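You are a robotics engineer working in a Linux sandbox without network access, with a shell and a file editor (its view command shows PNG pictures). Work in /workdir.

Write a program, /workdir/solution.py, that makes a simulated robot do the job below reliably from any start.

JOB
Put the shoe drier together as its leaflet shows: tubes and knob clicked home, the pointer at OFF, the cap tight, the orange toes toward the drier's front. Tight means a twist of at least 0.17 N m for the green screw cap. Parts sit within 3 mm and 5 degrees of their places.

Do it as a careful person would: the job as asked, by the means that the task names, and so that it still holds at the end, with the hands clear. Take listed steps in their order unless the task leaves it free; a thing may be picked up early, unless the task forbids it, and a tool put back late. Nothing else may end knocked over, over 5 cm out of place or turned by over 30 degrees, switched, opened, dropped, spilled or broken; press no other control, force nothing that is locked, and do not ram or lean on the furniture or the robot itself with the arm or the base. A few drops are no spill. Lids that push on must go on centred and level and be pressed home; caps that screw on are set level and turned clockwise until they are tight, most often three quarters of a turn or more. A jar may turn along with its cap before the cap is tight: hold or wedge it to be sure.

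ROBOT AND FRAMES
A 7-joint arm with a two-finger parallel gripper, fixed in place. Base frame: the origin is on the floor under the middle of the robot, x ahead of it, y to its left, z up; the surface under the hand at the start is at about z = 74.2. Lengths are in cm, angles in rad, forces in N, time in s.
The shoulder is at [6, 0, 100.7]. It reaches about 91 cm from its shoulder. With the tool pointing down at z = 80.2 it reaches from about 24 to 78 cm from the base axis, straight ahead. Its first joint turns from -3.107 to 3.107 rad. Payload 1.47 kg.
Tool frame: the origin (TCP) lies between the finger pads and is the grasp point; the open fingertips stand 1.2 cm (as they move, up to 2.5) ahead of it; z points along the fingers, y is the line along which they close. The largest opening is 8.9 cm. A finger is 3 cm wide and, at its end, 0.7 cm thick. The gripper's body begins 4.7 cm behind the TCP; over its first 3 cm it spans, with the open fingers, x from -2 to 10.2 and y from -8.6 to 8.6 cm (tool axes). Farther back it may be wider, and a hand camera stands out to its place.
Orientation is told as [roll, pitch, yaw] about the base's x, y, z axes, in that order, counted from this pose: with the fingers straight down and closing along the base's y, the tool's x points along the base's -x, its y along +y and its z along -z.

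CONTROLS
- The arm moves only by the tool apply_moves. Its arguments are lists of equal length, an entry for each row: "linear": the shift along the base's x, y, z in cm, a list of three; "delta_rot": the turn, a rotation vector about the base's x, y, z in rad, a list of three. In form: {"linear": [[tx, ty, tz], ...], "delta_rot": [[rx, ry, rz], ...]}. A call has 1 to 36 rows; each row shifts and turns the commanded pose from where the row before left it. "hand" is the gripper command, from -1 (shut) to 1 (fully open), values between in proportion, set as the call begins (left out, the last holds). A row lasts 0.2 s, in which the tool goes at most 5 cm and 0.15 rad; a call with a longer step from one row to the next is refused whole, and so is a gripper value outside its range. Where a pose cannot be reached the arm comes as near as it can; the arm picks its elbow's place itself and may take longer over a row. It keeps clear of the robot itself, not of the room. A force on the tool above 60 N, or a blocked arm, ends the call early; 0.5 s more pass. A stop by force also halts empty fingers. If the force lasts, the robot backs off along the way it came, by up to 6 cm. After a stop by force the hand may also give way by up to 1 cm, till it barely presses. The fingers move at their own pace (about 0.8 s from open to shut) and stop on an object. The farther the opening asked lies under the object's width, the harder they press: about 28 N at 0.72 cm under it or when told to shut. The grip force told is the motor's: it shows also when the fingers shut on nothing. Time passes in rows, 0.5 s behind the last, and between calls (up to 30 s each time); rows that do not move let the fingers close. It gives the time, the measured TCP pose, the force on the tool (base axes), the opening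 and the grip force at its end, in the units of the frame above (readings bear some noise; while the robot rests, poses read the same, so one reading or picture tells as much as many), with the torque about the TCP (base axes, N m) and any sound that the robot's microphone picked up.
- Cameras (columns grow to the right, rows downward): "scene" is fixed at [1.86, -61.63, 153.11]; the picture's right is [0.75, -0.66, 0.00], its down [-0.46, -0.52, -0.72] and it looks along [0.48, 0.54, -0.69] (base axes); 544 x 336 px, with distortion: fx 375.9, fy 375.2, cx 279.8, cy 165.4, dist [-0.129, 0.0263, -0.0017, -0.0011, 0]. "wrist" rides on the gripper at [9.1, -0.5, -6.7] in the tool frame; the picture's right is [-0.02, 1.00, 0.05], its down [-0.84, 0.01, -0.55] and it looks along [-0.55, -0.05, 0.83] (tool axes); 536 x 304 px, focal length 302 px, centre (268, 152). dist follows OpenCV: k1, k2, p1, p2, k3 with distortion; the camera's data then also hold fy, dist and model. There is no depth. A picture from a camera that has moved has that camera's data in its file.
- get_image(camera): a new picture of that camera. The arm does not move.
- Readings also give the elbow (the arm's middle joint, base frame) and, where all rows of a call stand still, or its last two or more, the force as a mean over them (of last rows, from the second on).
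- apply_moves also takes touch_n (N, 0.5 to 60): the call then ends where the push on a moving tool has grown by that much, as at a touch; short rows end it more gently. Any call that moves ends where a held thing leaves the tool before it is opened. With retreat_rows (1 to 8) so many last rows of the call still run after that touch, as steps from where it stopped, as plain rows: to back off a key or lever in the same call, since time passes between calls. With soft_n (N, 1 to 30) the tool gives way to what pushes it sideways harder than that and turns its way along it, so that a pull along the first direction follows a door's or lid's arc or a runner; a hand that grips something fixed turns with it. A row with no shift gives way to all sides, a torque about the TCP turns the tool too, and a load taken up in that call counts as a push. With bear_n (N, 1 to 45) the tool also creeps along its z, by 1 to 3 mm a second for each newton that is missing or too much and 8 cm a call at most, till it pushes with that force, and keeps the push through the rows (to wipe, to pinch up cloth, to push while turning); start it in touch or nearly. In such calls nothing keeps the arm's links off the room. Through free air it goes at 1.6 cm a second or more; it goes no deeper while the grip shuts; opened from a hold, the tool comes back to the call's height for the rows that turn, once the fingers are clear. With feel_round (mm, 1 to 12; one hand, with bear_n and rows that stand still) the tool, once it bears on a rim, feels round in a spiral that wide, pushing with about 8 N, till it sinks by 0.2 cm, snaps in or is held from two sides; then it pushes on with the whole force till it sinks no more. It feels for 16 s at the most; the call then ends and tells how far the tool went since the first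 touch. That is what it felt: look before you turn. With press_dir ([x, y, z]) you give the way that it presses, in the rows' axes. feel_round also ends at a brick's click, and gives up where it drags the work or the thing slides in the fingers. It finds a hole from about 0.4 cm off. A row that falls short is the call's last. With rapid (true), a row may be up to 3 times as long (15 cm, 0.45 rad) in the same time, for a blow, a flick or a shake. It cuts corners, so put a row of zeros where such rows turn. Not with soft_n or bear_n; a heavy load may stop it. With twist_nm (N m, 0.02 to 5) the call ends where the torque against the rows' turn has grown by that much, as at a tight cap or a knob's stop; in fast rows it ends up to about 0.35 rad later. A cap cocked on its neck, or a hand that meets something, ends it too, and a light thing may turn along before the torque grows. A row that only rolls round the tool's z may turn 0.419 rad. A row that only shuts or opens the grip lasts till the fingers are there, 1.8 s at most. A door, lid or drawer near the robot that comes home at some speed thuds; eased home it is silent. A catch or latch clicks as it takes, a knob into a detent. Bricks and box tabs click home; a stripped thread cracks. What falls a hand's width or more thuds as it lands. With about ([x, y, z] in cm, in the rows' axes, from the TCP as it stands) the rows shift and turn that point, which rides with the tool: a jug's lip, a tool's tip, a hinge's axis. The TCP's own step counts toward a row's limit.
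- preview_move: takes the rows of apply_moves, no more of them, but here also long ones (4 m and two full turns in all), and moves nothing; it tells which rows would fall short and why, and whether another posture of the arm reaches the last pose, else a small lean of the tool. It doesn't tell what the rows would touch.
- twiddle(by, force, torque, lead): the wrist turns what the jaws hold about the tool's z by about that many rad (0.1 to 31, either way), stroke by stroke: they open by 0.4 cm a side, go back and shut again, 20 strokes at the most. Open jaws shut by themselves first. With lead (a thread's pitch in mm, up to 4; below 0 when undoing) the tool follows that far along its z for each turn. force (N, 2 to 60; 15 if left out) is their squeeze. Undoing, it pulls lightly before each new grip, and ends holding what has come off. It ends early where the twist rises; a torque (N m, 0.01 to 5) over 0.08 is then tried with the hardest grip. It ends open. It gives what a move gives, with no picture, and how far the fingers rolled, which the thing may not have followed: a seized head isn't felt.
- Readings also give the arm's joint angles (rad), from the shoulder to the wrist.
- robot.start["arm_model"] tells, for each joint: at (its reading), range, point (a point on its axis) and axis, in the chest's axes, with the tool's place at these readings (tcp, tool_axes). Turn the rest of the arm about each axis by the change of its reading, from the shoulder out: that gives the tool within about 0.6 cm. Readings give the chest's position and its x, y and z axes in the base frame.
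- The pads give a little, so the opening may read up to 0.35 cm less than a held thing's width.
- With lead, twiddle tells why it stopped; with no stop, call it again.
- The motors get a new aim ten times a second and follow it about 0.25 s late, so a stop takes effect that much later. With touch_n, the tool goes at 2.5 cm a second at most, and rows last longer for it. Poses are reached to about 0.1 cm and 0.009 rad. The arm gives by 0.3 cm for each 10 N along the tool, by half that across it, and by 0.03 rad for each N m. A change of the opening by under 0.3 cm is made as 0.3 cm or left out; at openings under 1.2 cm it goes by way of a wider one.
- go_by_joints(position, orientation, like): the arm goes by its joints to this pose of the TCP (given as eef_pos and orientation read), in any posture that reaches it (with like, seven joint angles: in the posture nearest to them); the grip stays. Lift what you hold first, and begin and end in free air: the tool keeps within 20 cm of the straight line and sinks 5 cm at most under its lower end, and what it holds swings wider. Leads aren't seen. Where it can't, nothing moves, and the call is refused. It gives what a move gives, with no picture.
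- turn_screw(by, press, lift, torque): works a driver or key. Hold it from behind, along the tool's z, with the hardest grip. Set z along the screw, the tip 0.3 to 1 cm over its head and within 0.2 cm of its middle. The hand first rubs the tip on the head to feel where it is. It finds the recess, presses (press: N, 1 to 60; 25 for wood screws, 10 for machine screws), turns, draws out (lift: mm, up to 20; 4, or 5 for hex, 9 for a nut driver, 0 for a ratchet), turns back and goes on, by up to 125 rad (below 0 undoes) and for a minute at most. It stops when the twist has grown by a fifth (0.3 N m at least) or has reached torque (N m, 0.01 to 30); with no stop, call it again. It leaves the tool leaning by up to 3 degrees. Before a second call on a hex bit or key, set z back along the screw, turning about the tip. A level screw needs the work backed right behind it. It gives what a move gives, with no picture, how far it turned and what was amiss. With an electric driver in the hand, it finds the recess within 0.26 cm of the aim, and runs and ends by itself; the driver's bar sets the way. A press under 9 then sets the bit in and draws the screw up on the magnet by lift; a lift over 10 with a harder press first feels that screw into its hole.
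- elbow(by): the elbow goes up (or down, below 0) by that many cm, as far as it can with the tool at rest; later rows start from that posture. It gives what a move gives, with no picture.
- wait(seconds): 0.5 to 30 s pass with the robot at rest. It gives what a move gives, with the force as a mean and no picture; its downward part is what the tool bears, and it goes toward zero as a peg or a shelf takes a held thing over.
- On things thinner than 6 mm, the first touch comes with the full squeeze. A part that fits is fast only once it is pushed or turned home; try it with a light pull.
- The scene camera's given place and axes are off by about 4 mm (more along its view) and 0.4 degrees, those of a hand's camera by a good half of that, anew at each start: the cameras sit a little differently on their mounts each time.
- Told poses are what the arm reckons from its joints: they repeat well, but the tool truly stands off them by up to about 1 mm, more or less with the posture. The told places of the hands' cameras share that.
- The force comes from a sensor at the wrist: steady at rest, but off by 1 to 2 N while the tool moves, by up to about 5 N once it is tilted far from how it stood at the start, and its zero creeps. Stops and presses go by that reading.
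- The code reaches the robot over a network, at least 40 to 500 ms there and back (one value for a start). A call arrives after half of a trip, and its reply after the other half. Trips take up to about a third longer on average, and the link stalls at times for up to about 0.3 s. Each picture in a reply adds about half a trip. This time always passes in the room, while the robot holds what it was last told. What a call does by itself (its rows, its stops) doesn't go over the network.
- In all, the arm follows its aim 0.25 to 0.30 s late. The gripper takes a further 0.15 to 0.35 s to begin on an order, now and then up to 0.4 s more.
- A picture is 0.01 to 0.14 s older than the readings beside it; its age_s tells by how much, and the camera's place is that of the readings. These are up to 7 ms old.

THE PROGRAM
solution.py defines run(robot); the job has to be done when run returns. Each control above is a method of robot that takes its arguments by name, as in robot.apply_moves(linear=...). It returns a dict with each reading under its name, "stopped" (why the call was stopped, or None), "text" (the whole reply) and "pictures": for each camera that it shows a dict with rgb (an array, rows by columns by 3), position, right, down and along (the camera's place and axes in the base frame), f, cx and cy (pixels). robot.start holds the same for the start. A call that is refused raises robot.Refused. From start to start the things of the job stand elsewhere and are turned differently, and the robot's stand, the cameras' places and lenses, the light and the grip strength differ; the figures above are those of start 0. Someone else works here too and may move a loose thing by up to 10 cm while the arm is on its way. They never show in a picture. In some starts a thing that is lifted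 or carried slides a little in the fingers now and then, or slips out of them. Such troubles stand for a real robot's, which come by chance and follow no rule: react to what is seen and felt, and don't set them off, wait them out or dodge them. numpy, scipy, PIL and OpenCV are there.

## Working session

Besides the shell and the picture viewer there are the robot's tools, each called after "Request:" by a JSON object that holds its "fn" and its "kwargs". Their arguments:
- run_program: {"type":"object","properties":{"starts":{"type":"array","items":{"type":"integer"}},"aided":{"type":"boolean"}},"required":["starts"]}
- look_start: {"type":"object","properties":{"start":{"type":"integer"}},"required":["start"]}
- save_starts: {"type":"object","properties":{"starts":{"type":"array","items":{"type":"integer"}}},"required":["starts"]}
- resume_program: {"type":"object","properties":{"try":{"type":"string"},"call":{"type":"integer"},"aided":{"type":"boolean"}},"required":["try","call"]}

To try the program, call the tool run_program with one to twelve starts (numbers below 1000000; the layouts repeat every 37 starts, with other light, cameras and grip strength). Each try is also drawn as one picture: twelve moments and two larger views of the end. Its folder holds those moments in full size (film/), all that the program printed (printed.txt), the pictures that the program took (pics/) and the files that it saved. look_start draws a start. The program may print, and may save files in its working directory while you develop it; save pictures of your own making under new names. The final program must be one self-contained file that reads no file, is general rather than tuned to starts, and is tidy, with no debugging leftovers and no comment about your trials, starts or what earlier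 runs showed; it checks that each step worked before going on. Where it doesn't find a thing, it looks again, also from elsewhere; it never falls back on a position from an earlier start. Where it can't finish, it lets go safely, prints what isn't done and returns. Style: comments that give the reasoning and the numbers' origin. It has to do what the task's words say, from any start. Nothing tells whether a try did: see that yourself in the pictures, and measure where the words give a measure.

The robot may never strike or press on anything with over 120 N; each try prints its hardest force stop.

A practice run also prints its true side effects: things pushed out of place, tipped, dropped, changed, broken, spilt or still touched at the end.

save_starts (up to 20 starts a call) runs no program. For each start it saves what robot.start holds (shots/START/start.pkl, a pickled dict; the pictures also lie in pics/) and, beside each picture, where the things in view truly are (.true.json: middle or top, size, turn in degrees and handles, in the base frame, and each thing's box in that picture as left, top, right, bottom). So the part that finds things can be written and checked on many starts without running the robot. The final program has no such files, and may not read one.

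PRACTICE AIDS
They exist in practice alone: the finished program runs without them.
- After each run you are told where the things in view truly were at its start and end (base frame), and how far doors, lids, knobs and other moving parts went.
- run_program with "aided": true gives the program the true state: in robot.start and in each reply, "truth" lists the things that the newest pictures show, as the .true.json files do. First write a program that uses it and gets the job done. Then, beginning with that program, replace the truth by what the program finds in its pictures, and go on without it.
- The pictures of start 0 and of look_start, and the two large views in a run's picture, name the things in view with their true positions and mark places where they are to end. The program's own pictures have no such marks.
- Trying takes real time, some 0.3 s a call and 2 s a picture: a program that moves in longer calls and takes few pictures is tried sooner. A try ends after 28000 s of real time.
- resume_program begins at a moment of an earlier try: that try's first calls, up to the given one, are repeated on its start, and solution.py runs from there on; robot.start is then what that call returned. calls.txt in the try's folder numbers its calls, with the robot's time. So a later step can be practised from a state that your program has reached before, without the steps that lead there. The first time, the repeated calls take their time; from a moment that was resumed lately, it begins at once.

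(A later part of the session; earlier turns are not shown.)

```bash
cd /workdir && cp solution.py clean_033.py && cat src/40_views.py src/50_finding.py
```

```text
# ---------------------------------------------------------------------------------------------
# Pictures, and fitting known shapes to their edges
# ---------------------------------------------------------------------------------------------

class Lens:
    """What is learnt about a camera at this start: the error of its told place, and its colour cast."""

    def __init__(self):
        self.error = np.zeros(6)  # shift and turn, in the camera's own axes
        self.gain = np.ones(3, np.float32)


def sample(image, pixels, mode=cv2.INTER_LINEAR):
    """The image's values at a two-dimensional array of pixel positions."""
    return cv2.remap(image, pixels.astype(np.float32), None, mode)


def ramp(x, zero, one):
    return np.clip((x - zero) / (one - zero), 0, 1)


def disc(cells):
    return cv2.getStructuringElement(cv2.MORPH_ELLIPSE, (2 * round(cells) + 1,) * 2)


def colour_maps(rgb):
    """How much (0 to 1) each pixel of a white-balanced picture looks like each material.

    The logarithms of red / green and blue / green hardly change with shade or exposure. Typical values:
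    blue (-0.65, 0.5), green (-0.7, -0.4), orange (0.6, -0.7), cedar and cardboard (0.2, -0.25),
    the mat (-0.22, -0.1), dark plastic (-0.03, 0.07).
    """
    soft = cv2.GaussianBlur(rgb, (0, 0), 0.7) + 8  # the offset calms the grain in black areas
    red, blue = np.log(soft[..., 0] / soft[..., 1]), np.log(soft[..., 2] / soft[..., 1])
    light = soft.mean(2) / soft.mean()
    warm, green = 0.6 * red - 0.8 * blue, -0.85 * red - 0.52 * blue
    grey = ramp(np.hypot(red + 0.02, blue - 0.07), 0.3, 0.2) * ramp(warm, 0.12, 0.04) * ramp(green, 0.15, 0.08)
    glare = ramp(soft.max(2), 175, 240)  # near white, the camera washes colours out
    faded, paled = 1 - 0.75 * glare, 1 - 0.5 * glare
    sheen = 0.6 * ramp(blue, 0.03, 0.08)  # a lit face of dark plastic keeps its bluish tint, which white things lack
    dark = np.maximum(grey * ramp(light - sheen, 1.15, 0.8), ramp(light, 0.3, 0.2))
    # Blur tints a dark thing's border with the colour of bright ground. Its true edge is halfway up in brightness.
    low, high = cv2.erode(light, disc(3)), cv2.dilate(light, disc(3))
    dark_side = ramp((light - low) / (high - low + 1e-3), 0.65, 0.4) * ramp(high / low, 1.2, 1.5)
    border = cv2.dilate(dark, disc(3)) * dark_side
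    return {
        "blue": (ramp((0.6 * blue - 0.8 * red) / faded, 0.28, 0.48) * ramp(blue / faded, 0.1, 0.2)
                 * ramp(red / faded, -0.1, -0.2)),
        "green": ramp(green / paled, 0.36, 0.52) * ramp(blue / paled, -0.1, -0.2) * ramp(red / paled, -0.15, -0.3),
        "orange": ramp(warm / faded, 0.38, 0.58) * ramp(red / faded, 0.18, 0.3) * ramp(blue / faded, -0.2, -0.3),
        "wood": (ramp(warm, 0.06, 0.16) * ramp(warm, 0.8, 0.6) * ramp(red, 0.0, 0.08) * ramp(blue, 0.0, -0.06)
                 * ramp(blue + 1.3 * red, -0.38, -0.25)),
        "dark": np.maximum(dark, border),
        "grey": np.max([grey, dark, border], axis=0),
        "mat": ramp(green, 0.06, 0.12) * ramp(green, 0.55, 0.45) * ramp(blue, 0.16, 0.08) * ramp(red, 0.0, -0.06),
        "pale": ramp(np.hypot(red, blue), 0.25, 0.18) * ramp(light, 0.45, 0.6),
    }


def camera_pose(picture):
    return Pose(np.array([picture["right"], picture["down"], picture["along"]]).T, picture["position"])


class View:
    """One picture, with the tool's pose and opening if it is the hand camera's."""

    def __init__(self, picture, lens, tool=None, opening=None):
        self.raw, self.lens, self.tool = picture["rgb"], lens, tool
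        self.rgb = self.raw.astype(np.float32)
        self.grey = self.rgb.mean(2)
        self.faintest = 2 + 2.5 * np.median(norm(np.diff(self.rgb, axis=1)))  # a weaker edge may be mere grain
        self.told, self.f = camera_pose(picture), picture["f"]
        self.centre = np.array([picture["cx"], picture["cy"]]) - 0.5  # pixel centres are whole numbers
        self.distortion = picture.get("dist")
        self.colours = {}
        self.correct()
        self.clear = np.zeros(self.grey.shape, np.uint8)  # 1 where neither border nor finger is in the way
        self.clear[3:-3, 3:-3] = 1
        if tool is not None:
            for box in finger_boxes(opening)[[0, 1, 2, 4, 5, 6]]:
                corners = box_corners(box[None] + [[-0.15], [0.15]])
                cv2.fillConvexPoly(self.clear, cv2.convexHull(self.project(tool(corners)).astype(np.int32)), 0)

    def correct(self):
        """Takes over what is now known about the lens."""
        self.camera = self.told @ Pose(rot(self.lens.error[3:]), self.lens.error[:3])
        self.colours = {}

    def project(self, points):
        local = self.camera.local(points)
        flat = local[..., :2] / np.maximum(local[..., 2:], 0.5)
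        if self.distortion is not None:
            r2 = np.minimum((flat ** 2).sum(-1, keepdims=True), 1.5)
            flat = flat * (1 + self.distortion[0] * r2 + self.distortion[1] * r2 ** 2)
        return flat * self.f + self.centre

    def project_edges(self, pose, points, directions):
        """Pixels of edge points, and the unit normals that point out of the outline."""
        at = self.project(pose(points))
        tangent = unit(self.project(pose(points + 0.01 * directions)) - at)
        return at, np.c_[-tangent[:, 1], tangent[:, 0]]

    def on_level(self, pixels, z):
        """Where the pixels' rays meet the height z."""
        rays = np.c_[(pixels - self.centre) / self.f, np.ones(len(pixels))] @ self.camera.R.T
        return self.camera.t + rays * ((z - self.camera.t[2]) / np.minimum(rays[:, 2], -1e-3))[:, None]

    def shows(self, pixels, mask=None):
        mask = self.clear if mask is None else mask
        column = np.clip(np.round(pixels[..., 0]), 0, mask.shape[1] - 1).astype(int)
        row = np.clip(np.round(pixels[..., 1]), 0, mask.shape[0] - 1).astype(int)
        return mask[row, column] > 0

    def without(self, solids):
        """The clear pixels that none of these (solid, pose) covers or borders on."""
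        covered = np.zeros_like(self.clear)
        for solid, pose in solids:
            if self.camera.local(pose(solid.middle))[2] > 1:
                solid.paint(covered, self.project(pose(solid.vertices)))
        return self.clear & (1 - cv2.dilate(covered, np.ones((7, 7), np.uint8)))

    def colour(self, name):
        if not self.colours:
            self.colours = {name: image.astype(np.float32)
                            for name, image in colour_maps(self.rgb * self.lens.gain).items()}
        return self.colours[name]


def find_edges(image, at, normals, reach, sign, least):
    """Searches along each normal for a step of at least `least` per pixel. `sign` tells whether a
    one-channel image rises or falls there. Gives the offsets (sub-pixel) and where one was found."""
    steps = np.arange(-reach - 1, reach + 1.01, 0.25)
    profile = sample(image, at[:, None] + steps[:, None] * normals[:, None], cv2.INTER_CUBIC)
    slope = profile[:, 4:] - profile[:, :-4]
    slope = norm(slope) if slope.ndim == 3 else slope * np.reshape(sign, (-1, 1))
    before, here, after, steps = slope[:, :-2], slope[:, 1:-1], slope[:, 2:], steps[3:-3]
    peak = (here >= before) & (here > after) & (here > least)
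    best = np.arange(len(at)), np.argmax(peak * np.sqrt(np.abs(here)) * np.exp(-0.5 * (steps / reach) ** 2), 1)
    bend = np.minimum(before[best] - 2 * here[best] + after[best], -1e-6)
    return steps[best[1]] + 0.125 * np.clip((before[best] - after[best]) / bend, -1, 1), peak[best]


# One view's evidence: points of the model (its own frame), the pixels at which their edges were
# found, the edges' normals, and how many points were looked for.
Matches = namedtuple("Matches", "view points pixels normals sought")
Fit = namedtuple("Fit", "pose growth support count")
EDGE_NOISE = 1.0  # px; more than one edge point's own noise, since neighbours err together
POSTURE_NOISE = np.array([0.03] * 3 + [0.0007] * 3)  # how the told pose's error differs between views


def match_edges(view, pose, points, directions, mask, image, reach, sign, least):
    at, normals = view.project_edges(pose, points, directions)
    seen = view.shows(at, mask)
    if not seen.any():
        return None
    points, at, normals = points[seen], at[seen], normals[seen]
    offset, found = find_edges(image, at, normals, reach, sign[seen] if np.ndim(sign) else sign, least)
    return Matches(view, points[found], (at + offset[:, None] * normals)[found], normals[found], len(at))


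def fit_pose(start, views, match, reaches, freedom, frame=None, calibrate=False):
    """Moves a model until its edges lie on the pictures' edges (robust Gauss-Newton).

    match(view, pose, growth, reach) gives a view's Matches. `freedom` holds the expected errors of
    `start`: three shifts and three turns in the axes of `frame` (level, at the model's origin, if left
    out). With `calibrate`, the model's size and the error of the camera's mount are fitted as well.
    """
    frame = frame or Pose(np.eye(3), start.t)
    lens = views[0].lens
    size = 13 if calibrate else 6
    prior = np.diag(1 / np.maximum(np.r_[freedom, 0.1, [0.2] * 3, [0.004] * 3][:size], 1e-5) ** 2)
    wobble = np.diag(1 / (POSTURE_NOISE * (1 if len(views) > 1 else 1e-3)) ** 2)
    x = np.r_[np.zeros(7), lens.error]

    def placed():
        return start.turned(frame.R @ x[3:6], frame.t).shifted(frame.R @ x[:3])

    for reach in reaches:
        grown = 1 + x[6]
        evidence = [m for m in (match(view, placed(), grown, reach) for view in views) if m]
        for _ in range(3):
            pose, hessian, gradient, close = placed(), prior.copy(), prior @ x[:size], 0
            for view, points, pixels, normals, _ in evidence:
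                world = pose(points * (1 + x[6]) / grown)
                local = view.camera.local(world)
                miss = ((view.project(world) - pixels) * normals).sum(1)
                # How the miss changes as the point moves, in the camera's axes and in the room's.
                pull = view.f / local[:, 2:] * np.c_[normals, -(normals * local[:, :2]).sum(1) / local[:, 2]]
                push = pull @ view.camera.R.T
                by_camera = -np.c_[pull, np.cross(local, pull)]
                by_model = np.c_[push @ frame.R, np.cross(world - frame(x[:3]), push) @ frame.R,
                                 (push * (world - pose.t)).sum(1), by_camera][:, :size]
                weight = 1 / (1 + (miss / (0.3 * reach)) ** 2)[:, None] / EDGE_NOISE ** 2
                # Each view's own small pose error is solved for and taken out (Schur complement).
                mixed = by_model.T @ (weight * by_camera)
                relief = mixed @ np.linalg.inv(by_camera.T @ (weight * by_camera) + wobble)
                hessian += by_model.T @ (weight * by_model) - relief @ mixed.T
                gradient += (weight * by_model).T @ miss - relief @ ((weight * by_camera).T @ miss)
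                close += (np.abs(miss) < 1.2).sum()
            x[:size] -= np.linalg.solve(hessian, gradient)
            if calibrate:
                lens.error = x[7:].copy()
                for view in views:
                    view.correct()
    sought = sum(m.sought for m in evidence)
    return Fit(placed(), 1 + x[6], close / max(sought, 1), close)


class Grid:
    """A level raster over part of the room; rows run along y, columns along x."""

    def __init__(self, low, high, cell):
        self.low, self.cell = np.asarray(low, float)[:2], cell
        self.x, self.y = np.meshgrid(np.arange(low[0], high[0], cell), np.arange(low[1], high[1], cell))

    def pixels(self, view, z):
        return view.project(np.dstack([self.x, self.y, np.full_like(self.x, z)]))

    def value(self, image, points):
        column, row = np.round((points[..., :2] - self.low) / self.cell).astype(int).T
        return image[np.clip(row, 0, image.shape[0] - 1), np.clip(column, 0, image.shape[1] - 1)]

    def point(self, row, column, z):
        return np.r_[self.low + self.cell * np.array([column, row]), z]


def spot_base(view, grid, z, scales, yaws):
    """Best match (score, pose, scale) of the base's top, white with dark holes, in one view."""
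    pixels = grid.pixels(view, z)
    whiteness = cv2.GaussianBlur(view.rgb.min(2), (0, 0), 0.8)
    plan = np.where(view.shows(pixels), sample(whiteness, pixels), whiteness.mean()).astype(np.float32)
    # A faint pattern keeps the normalised match from blowing up where the picture is blank.
    plan += 12 * (np.indices(plan.shape).sum(0) % 2).astype(np.float32)
    half = int(16.5 / grid.cell)
    best = (-1.0, None, None)
    for scale, yaw in itertools.product(scales, yaws):
        def patch(*outlines):
            image = np.zeros((2 * half + 1,) * 2, np.float32)
            for outline in outlines:
                corners = outline * scale @ rot_z(yaw)[:2, :2].T / grid.cell + half
                cv2.fillConvexPoly(image, np.round(corners * 16).astype(np.int32), 1, cv2.LINE_8, 4)
            return image

        def mean(weights, image=plan):
            return cv2.filter2D(image, -1, weights / weights.sum(), borderType=cv2.BORDER_REPLICATE)

        holes = [patch(rounded_rectangle(1.3, 0.9, 0.3) + c) for c in FRONT_SOCKETS + BACK_SOCKETS]
        marks = patch(*[rounded_rectangle(2.2, 1.8, 0.3) + c for c in FRONT_SOCKETS + BACK_SOCKETS],
                      rounded_rectangle(1.1, 2.8, 0.1) + SLOT, rounded_rectangle(2.4, 2.4, 2.4) + NECK,
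                      rounded_rectangle(1.8, 1.8, 1.8) + SHAFT)
        face = patch(rounded_rectangle(11.2, 6.2, 1.5)) * (1 - marks)
        around = patch(rounded_rectangle(13.6, 8.6, 3)) - patch(rounded_rectangle(12.4, 7.4, 2))
        white = mean(face)
        uneven = np.sqrt(np.maximum(mean(face, plan ** 2) - white ** 2, 0))
        score = (white - 0.65 * mean(sum(holes)) - 0.35 * mean(around) - uneven) / (white + 20)
        row, column = np.unravel_index(score.argmax(), score.shape)
        if score[row, column] > best[0]:
            best = (score[row, column], Pose(rot_z(yaw), grid.point(row, column, z)), scale)
    return best


def part_matcher(kind, covers=(), count=120):
    """Matches a part's silhouette: by its colour from afar, then by any sharp edge."""
    masks = {}

    def match(view, pose, _, reach):
        if view not in masks:
            distance = norm(pose(kind.middle) - view.camera.t)
            masks[view] = view.without([(solid, at) for solid, at in covers
                                        if norm(at(solid.middle) - view.camera.t) < distance])
        points, directions = kind.outline(view, pose, count)
        if reach > 2:
            return match_edges(view, pose, points, directions, masks[view], view.colour(kind.colour), reach, -1, 0.1)
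        return match_edges(view, pose, points, directions, masks[view], view.rgb, reach, 1, view.faintest)

    return match


def base_matcher(scale, fitted=(), covers=()):
    """Matches the rims on the base's top, its outline and the `fitted` (kind, pose in the base's frame),
< truncated lines 281-289 >
... in placed])
        mask, matchers = known[view]
        points, directions, signs = BASE_RIMS
        border, along = body.outline(view, pose, 200)
        found = [match_edges(view, pose, points * scale * growth, directions, mask, view.grey, reach, signs, 5),
                 match_edges(view, pose, border * growth, along, mask, view.rgb, reach, 1, view.faintest)]
        for (_, at), matcher in zip(fitted, matchers):
            matches = matcher(view, pose @ at, 1, reach)
            found.append(matches and matches._replace(points=at(matches.points)))
        if not any(found):
            return None
        _, points, pixels, normals, sought = zip(*filter(None, found))
        return Matches(view, np.concatenate(points), np.concatenate(pixels), np.concatenate(normals), sum(sought))

    return match


# ---------------------------------------------------------------------------------------------
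# Finding the parts, and what else stands on the table
# ---------------------------------------------------------------------------------------------

Sighting = namedtuple("Sighting", "score kind pose")
CONFIRMED = 0.6  # share of a large model's edges that show; mostly 0.9 at the right pose, and 0.3 elsewhere
FREE = (1, 1, 0.5, 0.15, 0.15, 0.3)  # the freedom of a fit that may also lift and tilt a part
TALLEST = 30.0   # cm; the leaflet stands 27 high and a detergent bottle 28


def balance(views, base, scale):
    """Takes the blank strip along the middle of the base's top as white."""
    strip = base(scale * np.array([(x, y, 0) for x in range(-10, 11) for y in (0.3, 1.2)]))
    whites = [np.median(sample(view.rgb, view.project(strip)[None])[0], axis=0)
              for view in views if view.shows(view.project(strip)).mean() > 0.8]
    views[0].lens.gain = np.median([white.mean() / white for white in whites], axis=0).astype(np.float32)
    for view in views:
        view.correct()


def stencil(kind, pose, view):
    """The silhouette and a 4 px band round it, as two small masks, with the place of their corner."""
    pixels = view.project(pose(kind.vertices)).clip(-200, 800)
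    corner = np.floor(pixels.min(0)) - 6
    inside = np.zeros((np.ptp(pixels, axis=0)[::-1] + 14).astype(int), np.uint8)
    kind.paint(inside, pixels - corner)
    band = cv2.dilate(inside, cv2.getStructuringElement(cv2.MORPH_ELLIPSE, (9, 9))) - inside
    return inside.astype(np.float32), band.astype(np.float32), corner


def colour_match(kind, pose, views, shifts=np.zeros((1, 3))):
    """For each shift of the pose: how much more of the part's colour lies inside its silhouette than
    round it, as a mean over the views."""
    total, weight = np.zeros(len(shifts)), np.full(len(shifts), 1e-6)
    middle = pose(kind.middle)
    for view in views:
        inside, band, corner = stencil(kind, pose, view)
        moves = view.project(middle + shifts) - view.project(middle)
        low = np.floor(moves.min(0))
        size = (inside.shape[::-1] + moves.max(0) - low + 2).astype(int)
        crop = np.c_[np.eye(2), -(corner + low)]
        clear = cv2.warpAffine(view.clear, crop, tuple(size)).astype(np.float32)
        colour = cv2.warpAffine(view.colour(kind.colour), crop, tuple(size)) * clear
        (filled, seen), (spilt, seen_round) = (
            [sample(cv2.matchTemplate(image, mask / mask.sum(), cv2.TM_CCORR), (moves - low)[None])[0]
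             for image in (colour, clear)] for mask in (inside, band))
        total += seen ** 2 * (filled / np.maximum(seen, 0.05) - spilt / np.maximum(seen_round, 0.05))
        weight += seen ** 2
    return total / np.maximum(weight, 0.6 * min(2, len(views)))


def best_views(views, point, most=5):
    """The views that show a point and its surroundings, the most direct ones first."""
    around = point + 1.5 * np.array([(1, 0, 0), (-1, 0, 0), (0, 1, 0), (0, -1, 0), (0, 0, 1)])
    showing = [view for view in views if view.shows(view.project(around)).sum() >= 4]
    return sorted(showing, key=lambda view: norm(view.camera.local(point)[:2] * [1, 1.5]))[:most]


def settle(kind, pose, views, freedom, covers=(), reaches=(6, 4, 3, 2, 1.5)):
    """Fits a part to the views; the score (0 to 1) counts its colour and its edges alike."""
    frame = Pose(np.eye(3), pose(kind.middle))
    fit = fit_pose(pose, views, part_matcher(kind, covers), reaches, freedom, frame)
    return Sighting((colour_match(kind, fit.pose, views)[0] + fit.support) / 2, kind, fit.pose)


def colour_plan(views, colour, grid, z):
    """The mean of a colour over the views, at the height z, and the number of views that show each cell."""
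    total, count = np.zeros(grid.x.shape, np.float32), np.zeros(grid.x.shape, np.float32)
    for view in views:
        pixels = grid.pixels(view, z)
        seen = view.shows(pixels)
        total += seen * sample(view.colour(colour), pixels)
        count += seen
    return total / np.maximum(count, min(2, len(views))), count


def colour_spots(views, colour, grid, levels):
    """Places where the views agree on a part-sized patch of a colour, the clearest first."""
    spots = []
    for z in levels:
        plan = colour_plan(views, colour, grid, z)[0] ** 2
        patch = cv2.GaussianBlur(plan, (0, 0), 0.7 / grid.cell) - cv2.GaussianBlur(plan, (0, 0), 2.5 / grid.cell)
        peaks = (patch == ndimage.maximum_filter(patch, int(4 / grid.cell))) & (patch > 0.1)
        spots += [(patch[row, column], grid.point(row, column, z)) for row, column in np.argwhere(peaks)]
    chosen = []
    for _, spot in sorted(spots, key=lambda s: -s[0]):
        if all(norm((spot - other)[:2]) > 2 for other in chosen):
            chosen.append(spot)
    return chosen


def examine(kind, spot, views, floor, state, covers):
    """The best Sighting of a part in this state, on this floor near a spot."""
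    views = best_views(views, spot)
    if len(views) < 2:  # a single view cannot tell a part from its picture on the leaflet
        return Sighting(0.0, kind, None)
    spread = 2.0 if state == UPRIGHT else max(2.0, 0.4 * kind.height)
    steps = np.linspace(-spread, spread, 2 * int(spread / 0.3) + 1)
    shifts = np.array(list(itertools.product(steps, steps, [0])))
    guesses = []
    for attitude in kind.attitudes(state):
        on_end = abs(attitude.R[2, 2]) > 0.99
        turn = 1 if on_end and kind.round else 180 if on_end and kind.two_way else 360
        tries = []
        for yaw in np.radians(np.arange(0, turn, 20 if on_end else 10)):
            pose = Pose(rot_z(yaw), np.r_[spot[:2], floor]) @ attitude
            scores = colour_match(kind, pose, views, shifts)
            tries.append((scores.max(), pose.shifted(shifts[scores.argmax()])))
        tries.sort(key=lambda t: -t[0])
        # The best yaw, and the best one well apart from it: the ends of a part are easily confused.
        guesses += tries[:1] + [t for t in tries if norm(rot_vector(t[1].R @ tries[0][1].R.T)) > 1][:1]
    best = max(score for score, _ in guesses)
    # A lying part is either flat on its floor, or has one end up on something.
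    freedoms = {UPRIGHT: [(1, 1, 0.05, 0, 0, 0.3)], LYING: [(1, 1, 0, 0, 0, 0.3), FREE], PROPPED: [FREE]}[state]
    found = [Sighting(0.0, kind, None)]
    for (score, guess), freedom in itertools.product(guesses, freedoms):
        if score > max(0.25, best - 0.12):
            score, _, pose = settle(kind, guess, views, freedom, covers)
            # A freer search always scores a little higher.
            found.append(Sighting(score - 0.02 * (state + (freedom is FREE)), kind, pose))
    return max(found, key=lambda s: s.score)


def pointer_turn(knob, pose, views):
    """By how much the knob is turned from this pose, going by the white line on its top; None if none shows."""
    views = [view for view in views if view.shows(view.project(pose(knob.rings[-1] * [0.7, 0.7, 1]))).mean() > 0.6]
    if not views:
        return None
    across, along = knob.sections[-1, 1] * np.array(np.meshgrid(np.linspace(-0.3, 0.3, 31), np.linspace(0.3, 0.85, 14)))
    strip = np.dstack([across, along, np.full_like(across, knob.height)])

    def ridge(turn):
        """How much lighter than its sides a radial strip is. Logarithms make it the same in shade and in light."""
        points = pose(strip @ rot_z(turn).T)
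        light = np.mean([np.log(sample(view.grey, view.project(points)) + 8) for view in views], axis=0)
        return light - np.maximum(light[:, :1], light[:, -1:])

    turn = max(np.radians(range(-180, 180, 4)), key=lambda t: np.median(ridge(t)[:, 12:19].mean(1)))
    light = ridge(turn)
    peaks = light.max(1)
    if np.median(peaks) < 0.25:
        return None
    rows = peaks > 0.5 * np.median(peaks)
    weights = ramp(light[rows] / peaks[rows, None], 0.4, 0.8)
    # The line's own direction does not depend on where exactly the knob's middle is taken to be.
    return turn - math.atan(theilslopes(weights @ across[0] / weights.sum(1), along[rows, 0])[0])


def with_pointer(kind, pose, views):
    """The pose, turned so that a knob's pointer lies where it is seen."""
    turn = pointer_turn(kind, pose, views) if kind.name == "knob" else None
    return Pose(pose.R @ rot_z(turn or 0.0), pose.t)


def looks_like_top(kind, pose, views):
    """Above 0 if this end looks like the knob's or cap's top, below 0 if not, and 0 if no view faces it."""
    top = pose(kind.height * UP)
    views = [v for v in best_views(views, top) if unit(v.camera.t - top) @ pose.R[:, 2] > 0.3]
    if not views:
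        return 0.0
    if kind.name == "knob":
        return -1.0 if pointer_turn(kind, pose, views) is None else 1.0
    # The cap's top is as light as its rim, to within 15 %; its hollow is darker by half or more.
    angles = np.radians(np.arange(0, 360, 10))
    circle = kind.sections[0, 1] * np.c_[np.cos(angles), np.sin(angles)] @ pose.R[:, :2].T
    rings = top + np.array([0.25, 0.7, 0.88])[:, None, None] * circle
    lights = [sample(view.grey, view.project(rings)) + 1 for view in views]
    return 0.22 - np.median([np.abs(light[:2] / np.median(light[2]) - 1).mean() for light in lights])


def right_way_round(kind, pose, views):
    """A round part's outline is the same from both ends, so its top is told by its marks."""
    if kind.round:
        ends = [pose, pose.turned(math.pi * pose.R[:, 0], pose(kind.height / 2 * UP))]
        pose = max(ends, key=lambda end: end.tilt < 2.5 if kind.name == "cedar" else looks_like_top(kind, end, views))
    return with_pointer(kind, pose, views)


def cardboard_plan(views, grid, z):
    """The cells that lie on a wide sheet of cardboard: the packing inserts, with what stands in them."""
    plan = (colour_plan(views, "wood", grid, z)[0] > 0.55).astype(np.uint8)
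    plan = cv2.morphologyEx(plan, cv2.MORPH_OPEN, disc(0.5 / grid.cell))
    _, labels, stats, _ = cv2.connectedComponentsWithStats(plan, connectivity=4)
    sheets = np.zeros_like(plan)
    for label in np.flatnonzero(stats[1:, cv2.CC_STAT_AREA] * grid.cell ** 2 > 100) + 1:
        sheet = cv2.morphologyEx((labels == label).astype(np.uint8), cv2.MORPH_CLOSE, disc(6 / grid.cell))
        sheets |= cv2.morphologyEx(sheet, cv2.MORPH_OPEN, disc(3 / grid.cell))
    return sheets


def find_leaflet(views, grid, table):
    """The leaflet's pose, or None. Its foot is first looked for as a pale notch of its width in the mat."""
    plan = colour_plan(views, "pale", grid, table)[0] - colour_plan(views, "mat", grid, table)[0]
    cells = np.dstack(np.meshgrid(*[np.arange(-28, 28.1, grid.cell)] * 2))
    guesses = []
    for yaw in np.radians(range(-180, 1, 3)):  # it faces the robot
        across, behind = (cells @ rot_z(yaw)[:2, :2]).transpose(2, 0, 1)
        beyond = np.maximum(np.abs(across) - LEAFLET.sections[0, 1], -behind)
        inside, around = (behind < 8) & (beyond < 0), (behind < 8) & (beyond >= 0) & (beyond < 3)
        score = cv2.filter2D(plan, -1, inside / inside.sum() - around / around.sum())
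        for row, column in np.argwhere((score == ndimage.maximum_filter(score, 21)) & (score > 0.6)):
            guesses.append((score[row, column], Pose(rot_z(yaw), grid.point(row, column, table))))
    tried = []
    for _, guess in sorted(guesses, key=lambda g: -g[0]):
        if len(tried) < 8 and all(norm(guess.t - other.t) > 4 for other in tried):
            tried.append(guess)
            fit = fit_pose(guess, views, part_matcher(LEAFLET), (14, 10, 6, 4, 2, 1.5), (3, 3, 0, 0, 0, 0.05))
            if fit.support > CONFIRMED and fit.count > 100:
                return fit.pose
    return None


def strangeness(view):
    """For each pixel: -1 on wide blank ground, about 0 on what merely has the ground's colours, else +1."""
    grey = cv2.GaussianBlur(view.grey, (0, 0), 1.2)
    blank = cv2.morphologyEx(grey, cv2.MORPH_GRADIENT, disc(2)) < 0.1 * grey + 3
    coloured, pale = np.maximum(view.colour("mat"), view.colour("wood")) > 0.5, view.colour("pale") > 0.5
    # The stone top is as pale as the leaflet, but its blank patches are wider than any on the leaflet.
    ground = (cv2.dilate(cv2.erode(np.uint8(blank & coloured), disc(8)), disc(11)) & coloured
              | cv2.dilate(cv2.erode(np.uint8(blank & pale), disc(24)), disc(30)) & pale)
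    return np.select([ground > 0, coloured | pale & blank], [-1, -0.15], 1).astype(np.float32)


def skyline(views, grid, table, known):
    """For each cell, up to what height over the table something unknown may stand there.

    A view that sees the ground through a place votes for its being free, one that sees something
    strange votes against, and one that sees a known thing all but abstains. Things stand on the table,
    so the votes are added up from there, and the column ends where their sum is greatest.
    """
    mat = cv2.erode(np.uint8(colour_plan(views, "mat", grid, table)[0] > 0.6), disc(2))
    if mat.any():
        cv2.fillConvexPoly(mat, cv2.convexHull(cv2.findNonZero(mat)), 1)
    # Between the robot and the mat's edge the views show only the floor and the robot's own stand.
    worktop = (mat > 0) | (np.hypot(grid.x - SHOULDER[0], grid.y) > 38)
    heights = np.arange(0, TALLEST, 2.0)
    votes, seen = (np.zeros((len(heights), *grid.x.shape), np.float32) for _ in range(2))
    for view in views:
        ground = view.on_level(np.argwhere(view.grey >= 0)[:, ::-1], table)
        telling = view.without(known) & grid.value(worktop, ground).reshape(view.grey.shape)
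        vote = np.where(telling, strangeness(view), np.float32(-0.15)) * view.clear
        for level, height in enumerate(heights):
            pixels = grid.pixels(view, table + height)
            votes[level] += sample(vote, pixels)
            seen[level] += view.shows(pixels)
    total = ndimage.uniform_filter(votes + 0.02 * (seen == 0), (1, 3, 3)).cumsum(0)  # unseen counts as taken
    taken = (total.max(0) > 0.2) & worktop
    return ndimage.grey_opening(np.where(taken, heights[total.argmax(0)] + 1, 0), size=(3, 3))
```

View /workdir/runs/033_start192/film.png

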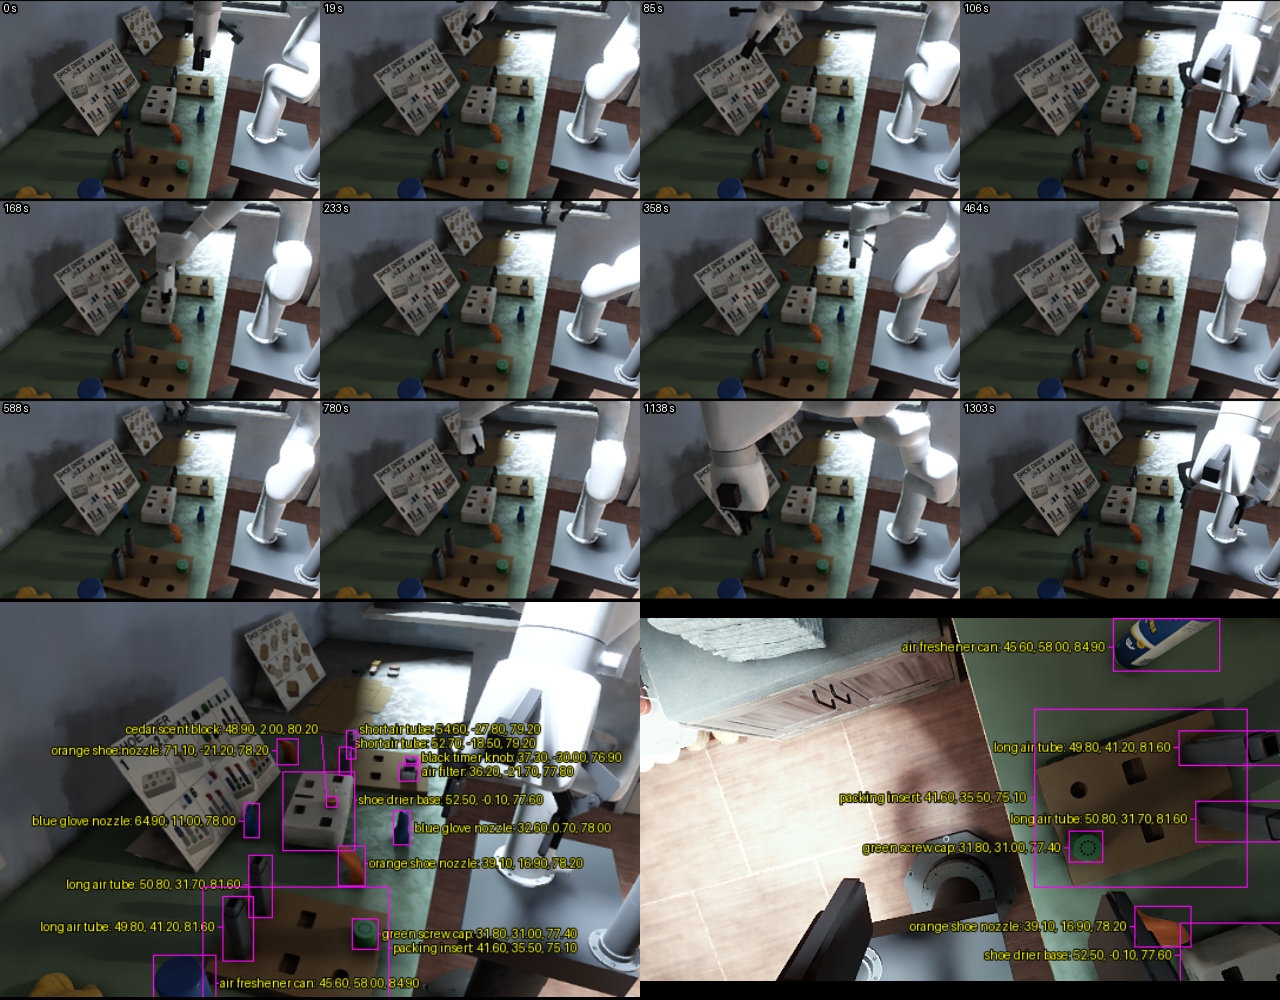

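```bash
cd /workdir && sed -n 1,185p src/70_bench.py; cat src/85_survey.py
```

```text
# ---------------------------------------------------------------------------------------------
# What is known about the table, and moving about over it
# ---------------------------------------------------------------------------------------------

Part = namedtuple("Part", "kind pose")
FINE, COARSE = Grid((-30, -100), (105, 100), 0.5), Grid((-30, -100), (105, 100), 1.0)
SURE, LIKELY, POSSIBLE = 0.73, 0.62, 0.45  # scores: true parts reach 0.68 to 0.97, look-alikes seldom 0.6
ROOMY = 2.0                # cm; more clearance than this is not asked for
CLUTTER_BERTH = 1.5        # cm; the skyline can be this much too slim
LINK_RADIUS = 6.0


class Bench:
    """The base, the parts and the things in the way."""

    def __init__(self, base, scale):
        self.base, self.scale = base, scale
        self.table = base.t[2] - BASE_HEIGHT * scale
        self.insert_top = self.table + INSERT_TOP * scale
        self.body = Solid(BASE_SECTIONS, scale)
        self.kinds = {name: Kind(name, scale) for name in SECTIONS}
        # What shows of a part on an insert: knob and cap lie on its top, the others stand in pockets.
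        self.packed = {name: Kind(name, scale, 0 if name in ("knob", "cap") else INSERT_TOP - POCKET_FLOOR)
                       for name in SECTIONS}
        # What shows of a part that is sunk into the base.
        self.seated = {step.name: Kind(step.name, scale, step.mouth - step.stop if step.stop < 0 else 0)
                       for step in STEPS}
        self.loose = []      # Parts
        self.unsure = set()  # those that need a close look before they are taken
        self.mistaken = []   # what a close look showed not to be a part
        self.fitted = {}     # step: the height of its part, from the moment it is set in
        self.inserts = self.mat = np.zeros(FINE.x.shape, np.uint8)
        self.leaflet, self.clutter = None, np.zeros((0, 3))

    def seat(self, step, height):
        """The pose, in the base's frame, of the step's part with its foot at this height."""
        return Pose(np.eye(3), self.scale * np.r_[step.place, height])

    def fitted_part(self, step):
        return Part(self.kinds[step.name], self.base @ self.seat(step, self.fitted[step]))

    def parts(self, but=None):
        """All the parts but a loose one or a step's."""
        return ([part for part in self.loose if part is not but]
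                + [self.fitted_part(step) for step in self.fitted if step is not but])

    def floor(self, point):
        """The height of what lies under a point."""
        if (np.abs(self.base.local(point)[:2]) < np.array(BASE_HALF) * self.scale).all():
            return self.base.t[2]
        return self.insert_top if FINE.value(self.inserts, point) else self.table

    def floor_under(self, part):
        """The height of the table, insert or base that a part is on, going by its own height."""
        low = part.pose(part.kind.vertices)[:, 2].min()
        return self.table if low < self.table + 0.5 else self.insert_top if low < self.table + 4 else self.base.t[2]

    def fit_base(self, guess, views, covers=(), reaches=(6, 4, 2, 1.5)):
        """The Fit of the base with all that is on it. The cedar block is no help: the cap comes over it."""
        fitted = [(self.seated[step.name], self.seat(step, height)) for step, height in self.fitted.items()]
        hiding = [*self.loose, *covers, *((kind, guess @ at) for kind, at in fitted if kind.name == "cedar")]
        matcher = base_matcher(self.scale, [part for part in fitted if part[0].name != "cedar"], hiding)
        return fit_pose(guess, views, matcher, reaches, (0.5, 0.5, 0, 0, 0, 0.05))

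    def refit_base(self, views, covers=()):
        """Brings the base's pose up to date, and tells whether it was found near the old one."""
        for reaches in ((6, 4, 2, 1.5), (24, 16, 12, 8, 6, 4, 2, 1.5)):
            fit = self.fit_base(self.base, views, covers, reaches)
            note("base", fit.support, fit.count, (fit.pose.t - self.base.t)[:2], fit.pose.yaw - self.base.yaw)
            moved = norm(fit.pose.t - self.base.t) > 0.3  # a move needs more proof than that it has stayed
            if fit.support > CONFIRMED + (0.08 if moved else -0.1) and fit.count > 50:
                self.base = fit.pose
                return True
        return False

    def refit_loose(self, part, view):
        """A loose part's pose from a close look, or None if it is no longer there."""
        kind, known = part
        upright = known.tilt < 0.3
        shown = Kind(kind.name, self.scale, max(0.0, self.floor_under(part) - known.t[2]) / self.scale * upright)
        freedom = (0.3, 0.3, 0, 0, 0, 0 if kind.round and upright else 0.05)
        score, _, pose = settle(shown, known, [view], freedom, self.parts(but=part), (8, 5, 3, 2, 1.5))
        note("refit", kind.name, score, pose.t - known.t)
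        return pose if score > 0.38 and norm(pose.t - known.t) < 0.7 else None  # a bare place scores 0.2 at most

    def sight(self, name, spot, views, states):
        """The best Sighting of this kind of part near a spot, on any of the floors about it."""
        kind, found = self.kinds[name], []
        floors = {self.floor(spot + (x, y, 0)) for x, y in itertools.product((-3.5, 0, 3.5), repeat=2)}
        for floor, state in itertools.product(floors, states):
            covers = self.parts() + ([(self.body, self.base)] if floor < self.base.t[2] and state != PROPPED else [])
            shown = self.packed[name] if floor == self.insert_top and state == UPRIGHT else kind
            found.append(examine(shown, spot, views, floor, state, covers))
        score, _, pose = max(found, key=lambda s: s.score)
        if score <= 0 or self.occupied(kind, pose):
            return Sighting(0.0, kind, None)
        score -= 0.08 * sum(other.kind is kind and overlap(kind, pose, *other) for other in self.mistaken)
        return Sighting(score, kind, right_way_round(kind, pose, views))

    def occupied(self, kind, pose):
        """Whether the base or a known part is in this place already."""
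        return any(overlap(kind, pose, *other) for other in [*self.parts(), (self.body, self.base)])

    def looks_seated(self, step, views):
        """Whether the views show the step's part where it is taken to be.

        From above, an empty seat has much the same outline as its part, so a nozzle is told by its colour.
        """
        shown, pose = self.seated[step.name], self.fitted_part(step).pose
        views = best_views(views, pose(shown.middle)) or views
        if "nozzle" in step.name:
            note("in seat", colour_match(shown, pose, views)[0])
            return colour_match(shown, pose, views)[0] > 0.25  # 0.8 with it, half that in glare, and 0 without
        fit = fit_pose(pose, views, part_matcher(shown, self.parts(but=step)), (4, 2, 1.5), (0.05, 0.05, 0.2, 0, 0, 0))
        note("in seat", fit.support, fit.pose.t - pose.t)
        return fit.support > 0.5

    def spots(self, name, views, grid, heights):
        """The two dozen likeliest places for this kind of part. The leaflet is left out, as it pictures every part."""
        spots = colour_spots(views, COLOUR[name], grid, self.table + self.scale * np.array(heights))
        if name == "filter":  # in shade its white pleats take on the mat's colour, and only its black frame shows
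            frames = colour_spots(views, "dark", grid, self.table + self.scale * np.array(heights))
            spots = [spot for pair in itertools.zip_longest(spots, frames) for spot in pair if spot is not None]
        chosen = []
        for spot in spots:
            if (radius(spot) < 93 and abs(azimuth(spot)) < 2.1  # the hand's reach
                    and not (self.leaflet and distance_to(spot, LEAFLET, self.leaflet) < -0.5)
                    and all(norm((spot - other)[:2]) > 1 for other in chosen)):
                chosen.append(spot)
        return chosen[:24]

    def search(self, name, count, views, upset, former, grid=FINE):
        """Adds up to `count` parts of a kind to the loose ones, and gives their scores.

        Fallen ones are allowed for if the kind is `upset`, or too few are plainly upright.
        The search begins at the `former` Parts, as they were last seen or put down.
        """
        found, best, last = [], [], [pose(kind.middle) for kind, pose in former if kind.name == name]
        for states in ([] if upset else [[UPRIGHT]]) + [[UPRIGHT, LYING], [PROPPED]]:
            for spot in last + self.spots(name, views, grid, [2.8, 5.6] if states == [UPRIGHT] else [1, 2.8, 5.6, 7.2]):
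                if sum(s.score > SURE for s in best) == count and states != [UPRIGHT]:
                    break
                places = [(self.body, self.base), *(s[1:] for s in best if s.score < SURE)]
                if PROPPED in states and all(distance_to(spot, *place) > 5 for place in places):
                    continue
                found, best = found + [self.sight(name, spot, views, states)], []
                for sighting in sorted(found, key=lambda s: -s.score):
                    if (sighting.score > POSSIBLE and len(best) < count
                            and not any(overlap(*sighting[1:], *other[1:]) for other in best)):
                        best.append(sighting)
        self.loose += [Part(kind, pose) for _, kind, pose in best]
        self.unsure |= {Part(kind, pose) for score, kind, pose in best if score < SURE or pose.tilt > 0.01}
        return [s.score for s in best]

    def find_parts(self, views, steps, upset):
        """Finds the parts for these steps, and tells whether all are likely to have been found."""
        self.inserts = cardboard_plan(views, FINE, self.insert_top)
        self.leaflet = find_leaflet(views, COARSE, self.table)
        former, self.loose, names, scores = self.loose, [], [step.name for step in steps], []
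        # The tallest first: a piece of a large part can pass for a small one.
        for name in sorted(set(names), key=lambda name: -self.kinds[name].height):
            scores += self.search(name, names.count(name), views, name in upset, former)
        note("scores", np.array(scores))
        return sum(score > LIKELY for score in scores) == len(steps)

    def map_clutter(self, views):
        known = self.parts() + [(self.body, self.base)] + ([(LEAFLET, self.leaflet)] if self.leaflet else [])
        tops = skyline(views, COARSE, self.table, known)
        tops[np.hypot(COARSE.x - SHOULDER[0], COARSE.y) > 102] = 0  # beyond the hand's farthest corner
        for x, y, _ in (pose(kind.middle) for kind, pose in self.loose):
            tops[np.hypot(COARSE.x - x, COARSE.y - y) < 3] = 0  # where a part stands, nothing else does
        heights = np.arange(1, TALLEST, 2.0)
        solid = heights[:, None, None] <= tops
        shell = solid & ~ndimage.binary_erosion(solid, border_value=1) & (np.indices(solid.shape).sum(0) % 2 == 0)
        level, row, column = np.nonzero(shell)
        self.clutter = np.c_[COARSE.x[row, column], COARSE.y[row, column], self.table + heights[level]]
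        self.mat = np.uint8(colour_plan(views, "mat", FINE, self.table)[0] > 0.5)

    def obstacles(self, but=None):
        top = self.scale * np.array([(x, y, 0) for x in range(-11, 12) for y in range(-6, 7)])
        cells = self.inserts[::3, ::3] > 0
        inserts = np.c_[FINE.x[::3, ::3][cells], FINE.y[::3, ::3][cells], np.full(cells.sum(), self.insert_top)]
        known = [self.base(np.r_[top, self.body.skin[::2]]), inserts]
        known += [self.leaflet(LEAFLET.skin[::5] - (0, 0.5, 0))] if self.leaflet else []  # it tips easily
        known += [pose(kind.skin) for kind, pose in self.parts(but)]
# ---------------------------------------------------------------------------------------------
# Looking round with the hand camera
# ---------------------------------------------------------------------------------------------

SURVEY_HEIGHT = 122.0  # of the camera; the fingertips then pass 6 cm over the tallest thing
SAFE_HEIGHT = 109.0    # of the TCP: clear of everything on the table
OVER_DRIER = 115.0     # from here the camera sees the whole drier, nozzles and all
BASE_TOP = 80.0        # about; the true height is fitted
# Rings of the survey: the camera's distance from the shoulder, its outward pitch, and azimuths (degrees).
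RINGS = [(72, 0.0, (-50, -30, -10, 10, 30, 50)), (56, 0.0, (56, 28, 0, -28, -56)), (43, -0.15, (-52, -18, 18, 52))]
WIDER_RINGS = [(64, 0.1, (-80, -60, -40, -20, 0, 20, 40, 60, 80)), (48, -0.1, (75, 45, 15, -15, -45, -75))]
WIDEST = 1.8  # rad to either side; farther round, the hand would be behind the robot
YAWS = np.radians(np.arange(0, 360, 6))


def rise(arm):
    """Straight up to the safe height, and inward only as far as the arm's length demands."""
    while arm.aim.t[2] < SAFE_HEIGHT - 1:
        stop = within_reach(arm.aim.raised(min(12.0, SAFE_HEIGHT - arm.aim.t[2])))
        if stop and norm(forward((arm.joints + stop[1]) / 2)[0].t - (arm.aim.t + stop[0].t) / 2) < 2:
            arm.swing(*stop)
        else:  # a change of posture would swing the hand aside
            arm.glide(arm.aim.raised(4))


def views_from(arm, poses):
    """Pictures from these high poses, or from as near to them as the arm gets."""
    rise(arm)
    views = []
    for stop in filter(None, map(within_reach, poses)):
        arm.swing(*stop)
        views.append(arm.look())
    return views


def survey(arm, heading, rings):
    """Overlapping pictures from above, over a sector round the heading."""
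    pitch = math.atan2(-arm.mount.R[0, 2], arm.mount.R[2, 2])
    side = 1 if azimuth(arm.tool.t) < heading else -1
    poses = []
    for distance, outward, angles in rings:
        for angle in np.clip(heading + side * np.radians(angles), -WIDEST, WIDEST):
            axes = rot_z(angle + math.pi) @ rot_y(pitch + outward) @ TOOL_DOWN
            poses.append(Pose(axes, polar(distance, angle, SURVEY_HEIGHT) - axes @ arm.mount.t))
    return views_from(arm, poses)


def round_about(point, z):
    """Four upright tool poses at this height, from which the slanting camera sees a point from all sides."""
    turned = [rot_z(azimuth(point) + math.pi + turn) @ TOOL_DOWN for turn in (-2.3, -0.8, 0.8, 2.3)]
    return [Pose(axes, np.r_[point[:2], z] + 0.2 * (z - point[2]) * axes[:, 0]) for axes in turned]


def search_base(views, near, z, scales):
    """The base's rough pose and scale, and the view that shows it best; the views nearest to a point come first."""
    spotted = []
    for view in sorted(views, key=lambda v: norm(v.camera.t - near)):
        middle = view.on_level(view.centre[None], z)[0]
        spotted.append((*spot_base(view, Grid(middle - 36, middle + 36, 0.4), z, scales, YAWS), view))
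        if spotted[-1][0] > 0.45 and len(spotted) > 1:
            break
    return max(spotted, key=lambda s: s[0])[1:]


def find_base(arm):
    """Finds the base, and on it the kit's scale and the hand camera's errors. Gives a Bench and the views taken."""
    scene = View(arm.robot.get_image(camera="scene")["pictures"]["scene"], Lens())
    guess = spot_base(scene, Grid((15, -75), (85, 75), 0.5), BASE_TOP, [1.0], YAWS)[1].t
    views, freedom = [], (2, 2, 2, 0, 0, 0.1)
    for heading, rings in ((azimuth(guess), RINGS), (0.0, WIDER_RINGS)):
        views += survey(arm, heading, rings)
        pose, scale, view = search_base(views, guess, BASE_TOP, (0.94, 1.0, 1.06))
        fit = fit_pose(pose, [view], base_matcher(scale), (8, 5, 3), freedom)
        views += views_from(arm, round_about(fit.pose.t, SAFE_HEIGHT))
        showing = [v for v in views if v.shows(v.project(fit.pose(BASE_RIMS[0] * scale))).mean() > 0.6] or [view]
        for reaches in ((12, 10, 8, 6, 4, 3), (6, 4, 3, 2), (2, 1.5, 1.5)):
            fit = fit_pose(fit.pose, showing, base_matcher(scale), reaches, freedom, calibrate=True)
            scale *= fit.growth
        if fit.support > 0.8:
            balance(views, fit.pose, scale)
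            return Bench(fit.pose, scale), views
        arm.lens.error[:] = 0
        for view in views:
            view.correct()
    raise Trouble("the drier's base is not to be seen")


def find_drier(bench, views):
    """Finds the base again, with what is on it by now, wherever it may have been moved."""
    if bench.refit_base(best_views(views, bench.base.t) or views):
        return
    known, bench.base = bench.base, search_base(views, bench.base.t, bench.base.t[2], [bench.scale])[0]
    if not bench.refit_base(best_views(views, bench.base.t) or views):
        bench.base = known
        raise Trouble("the drier's base is not to be seen")
```

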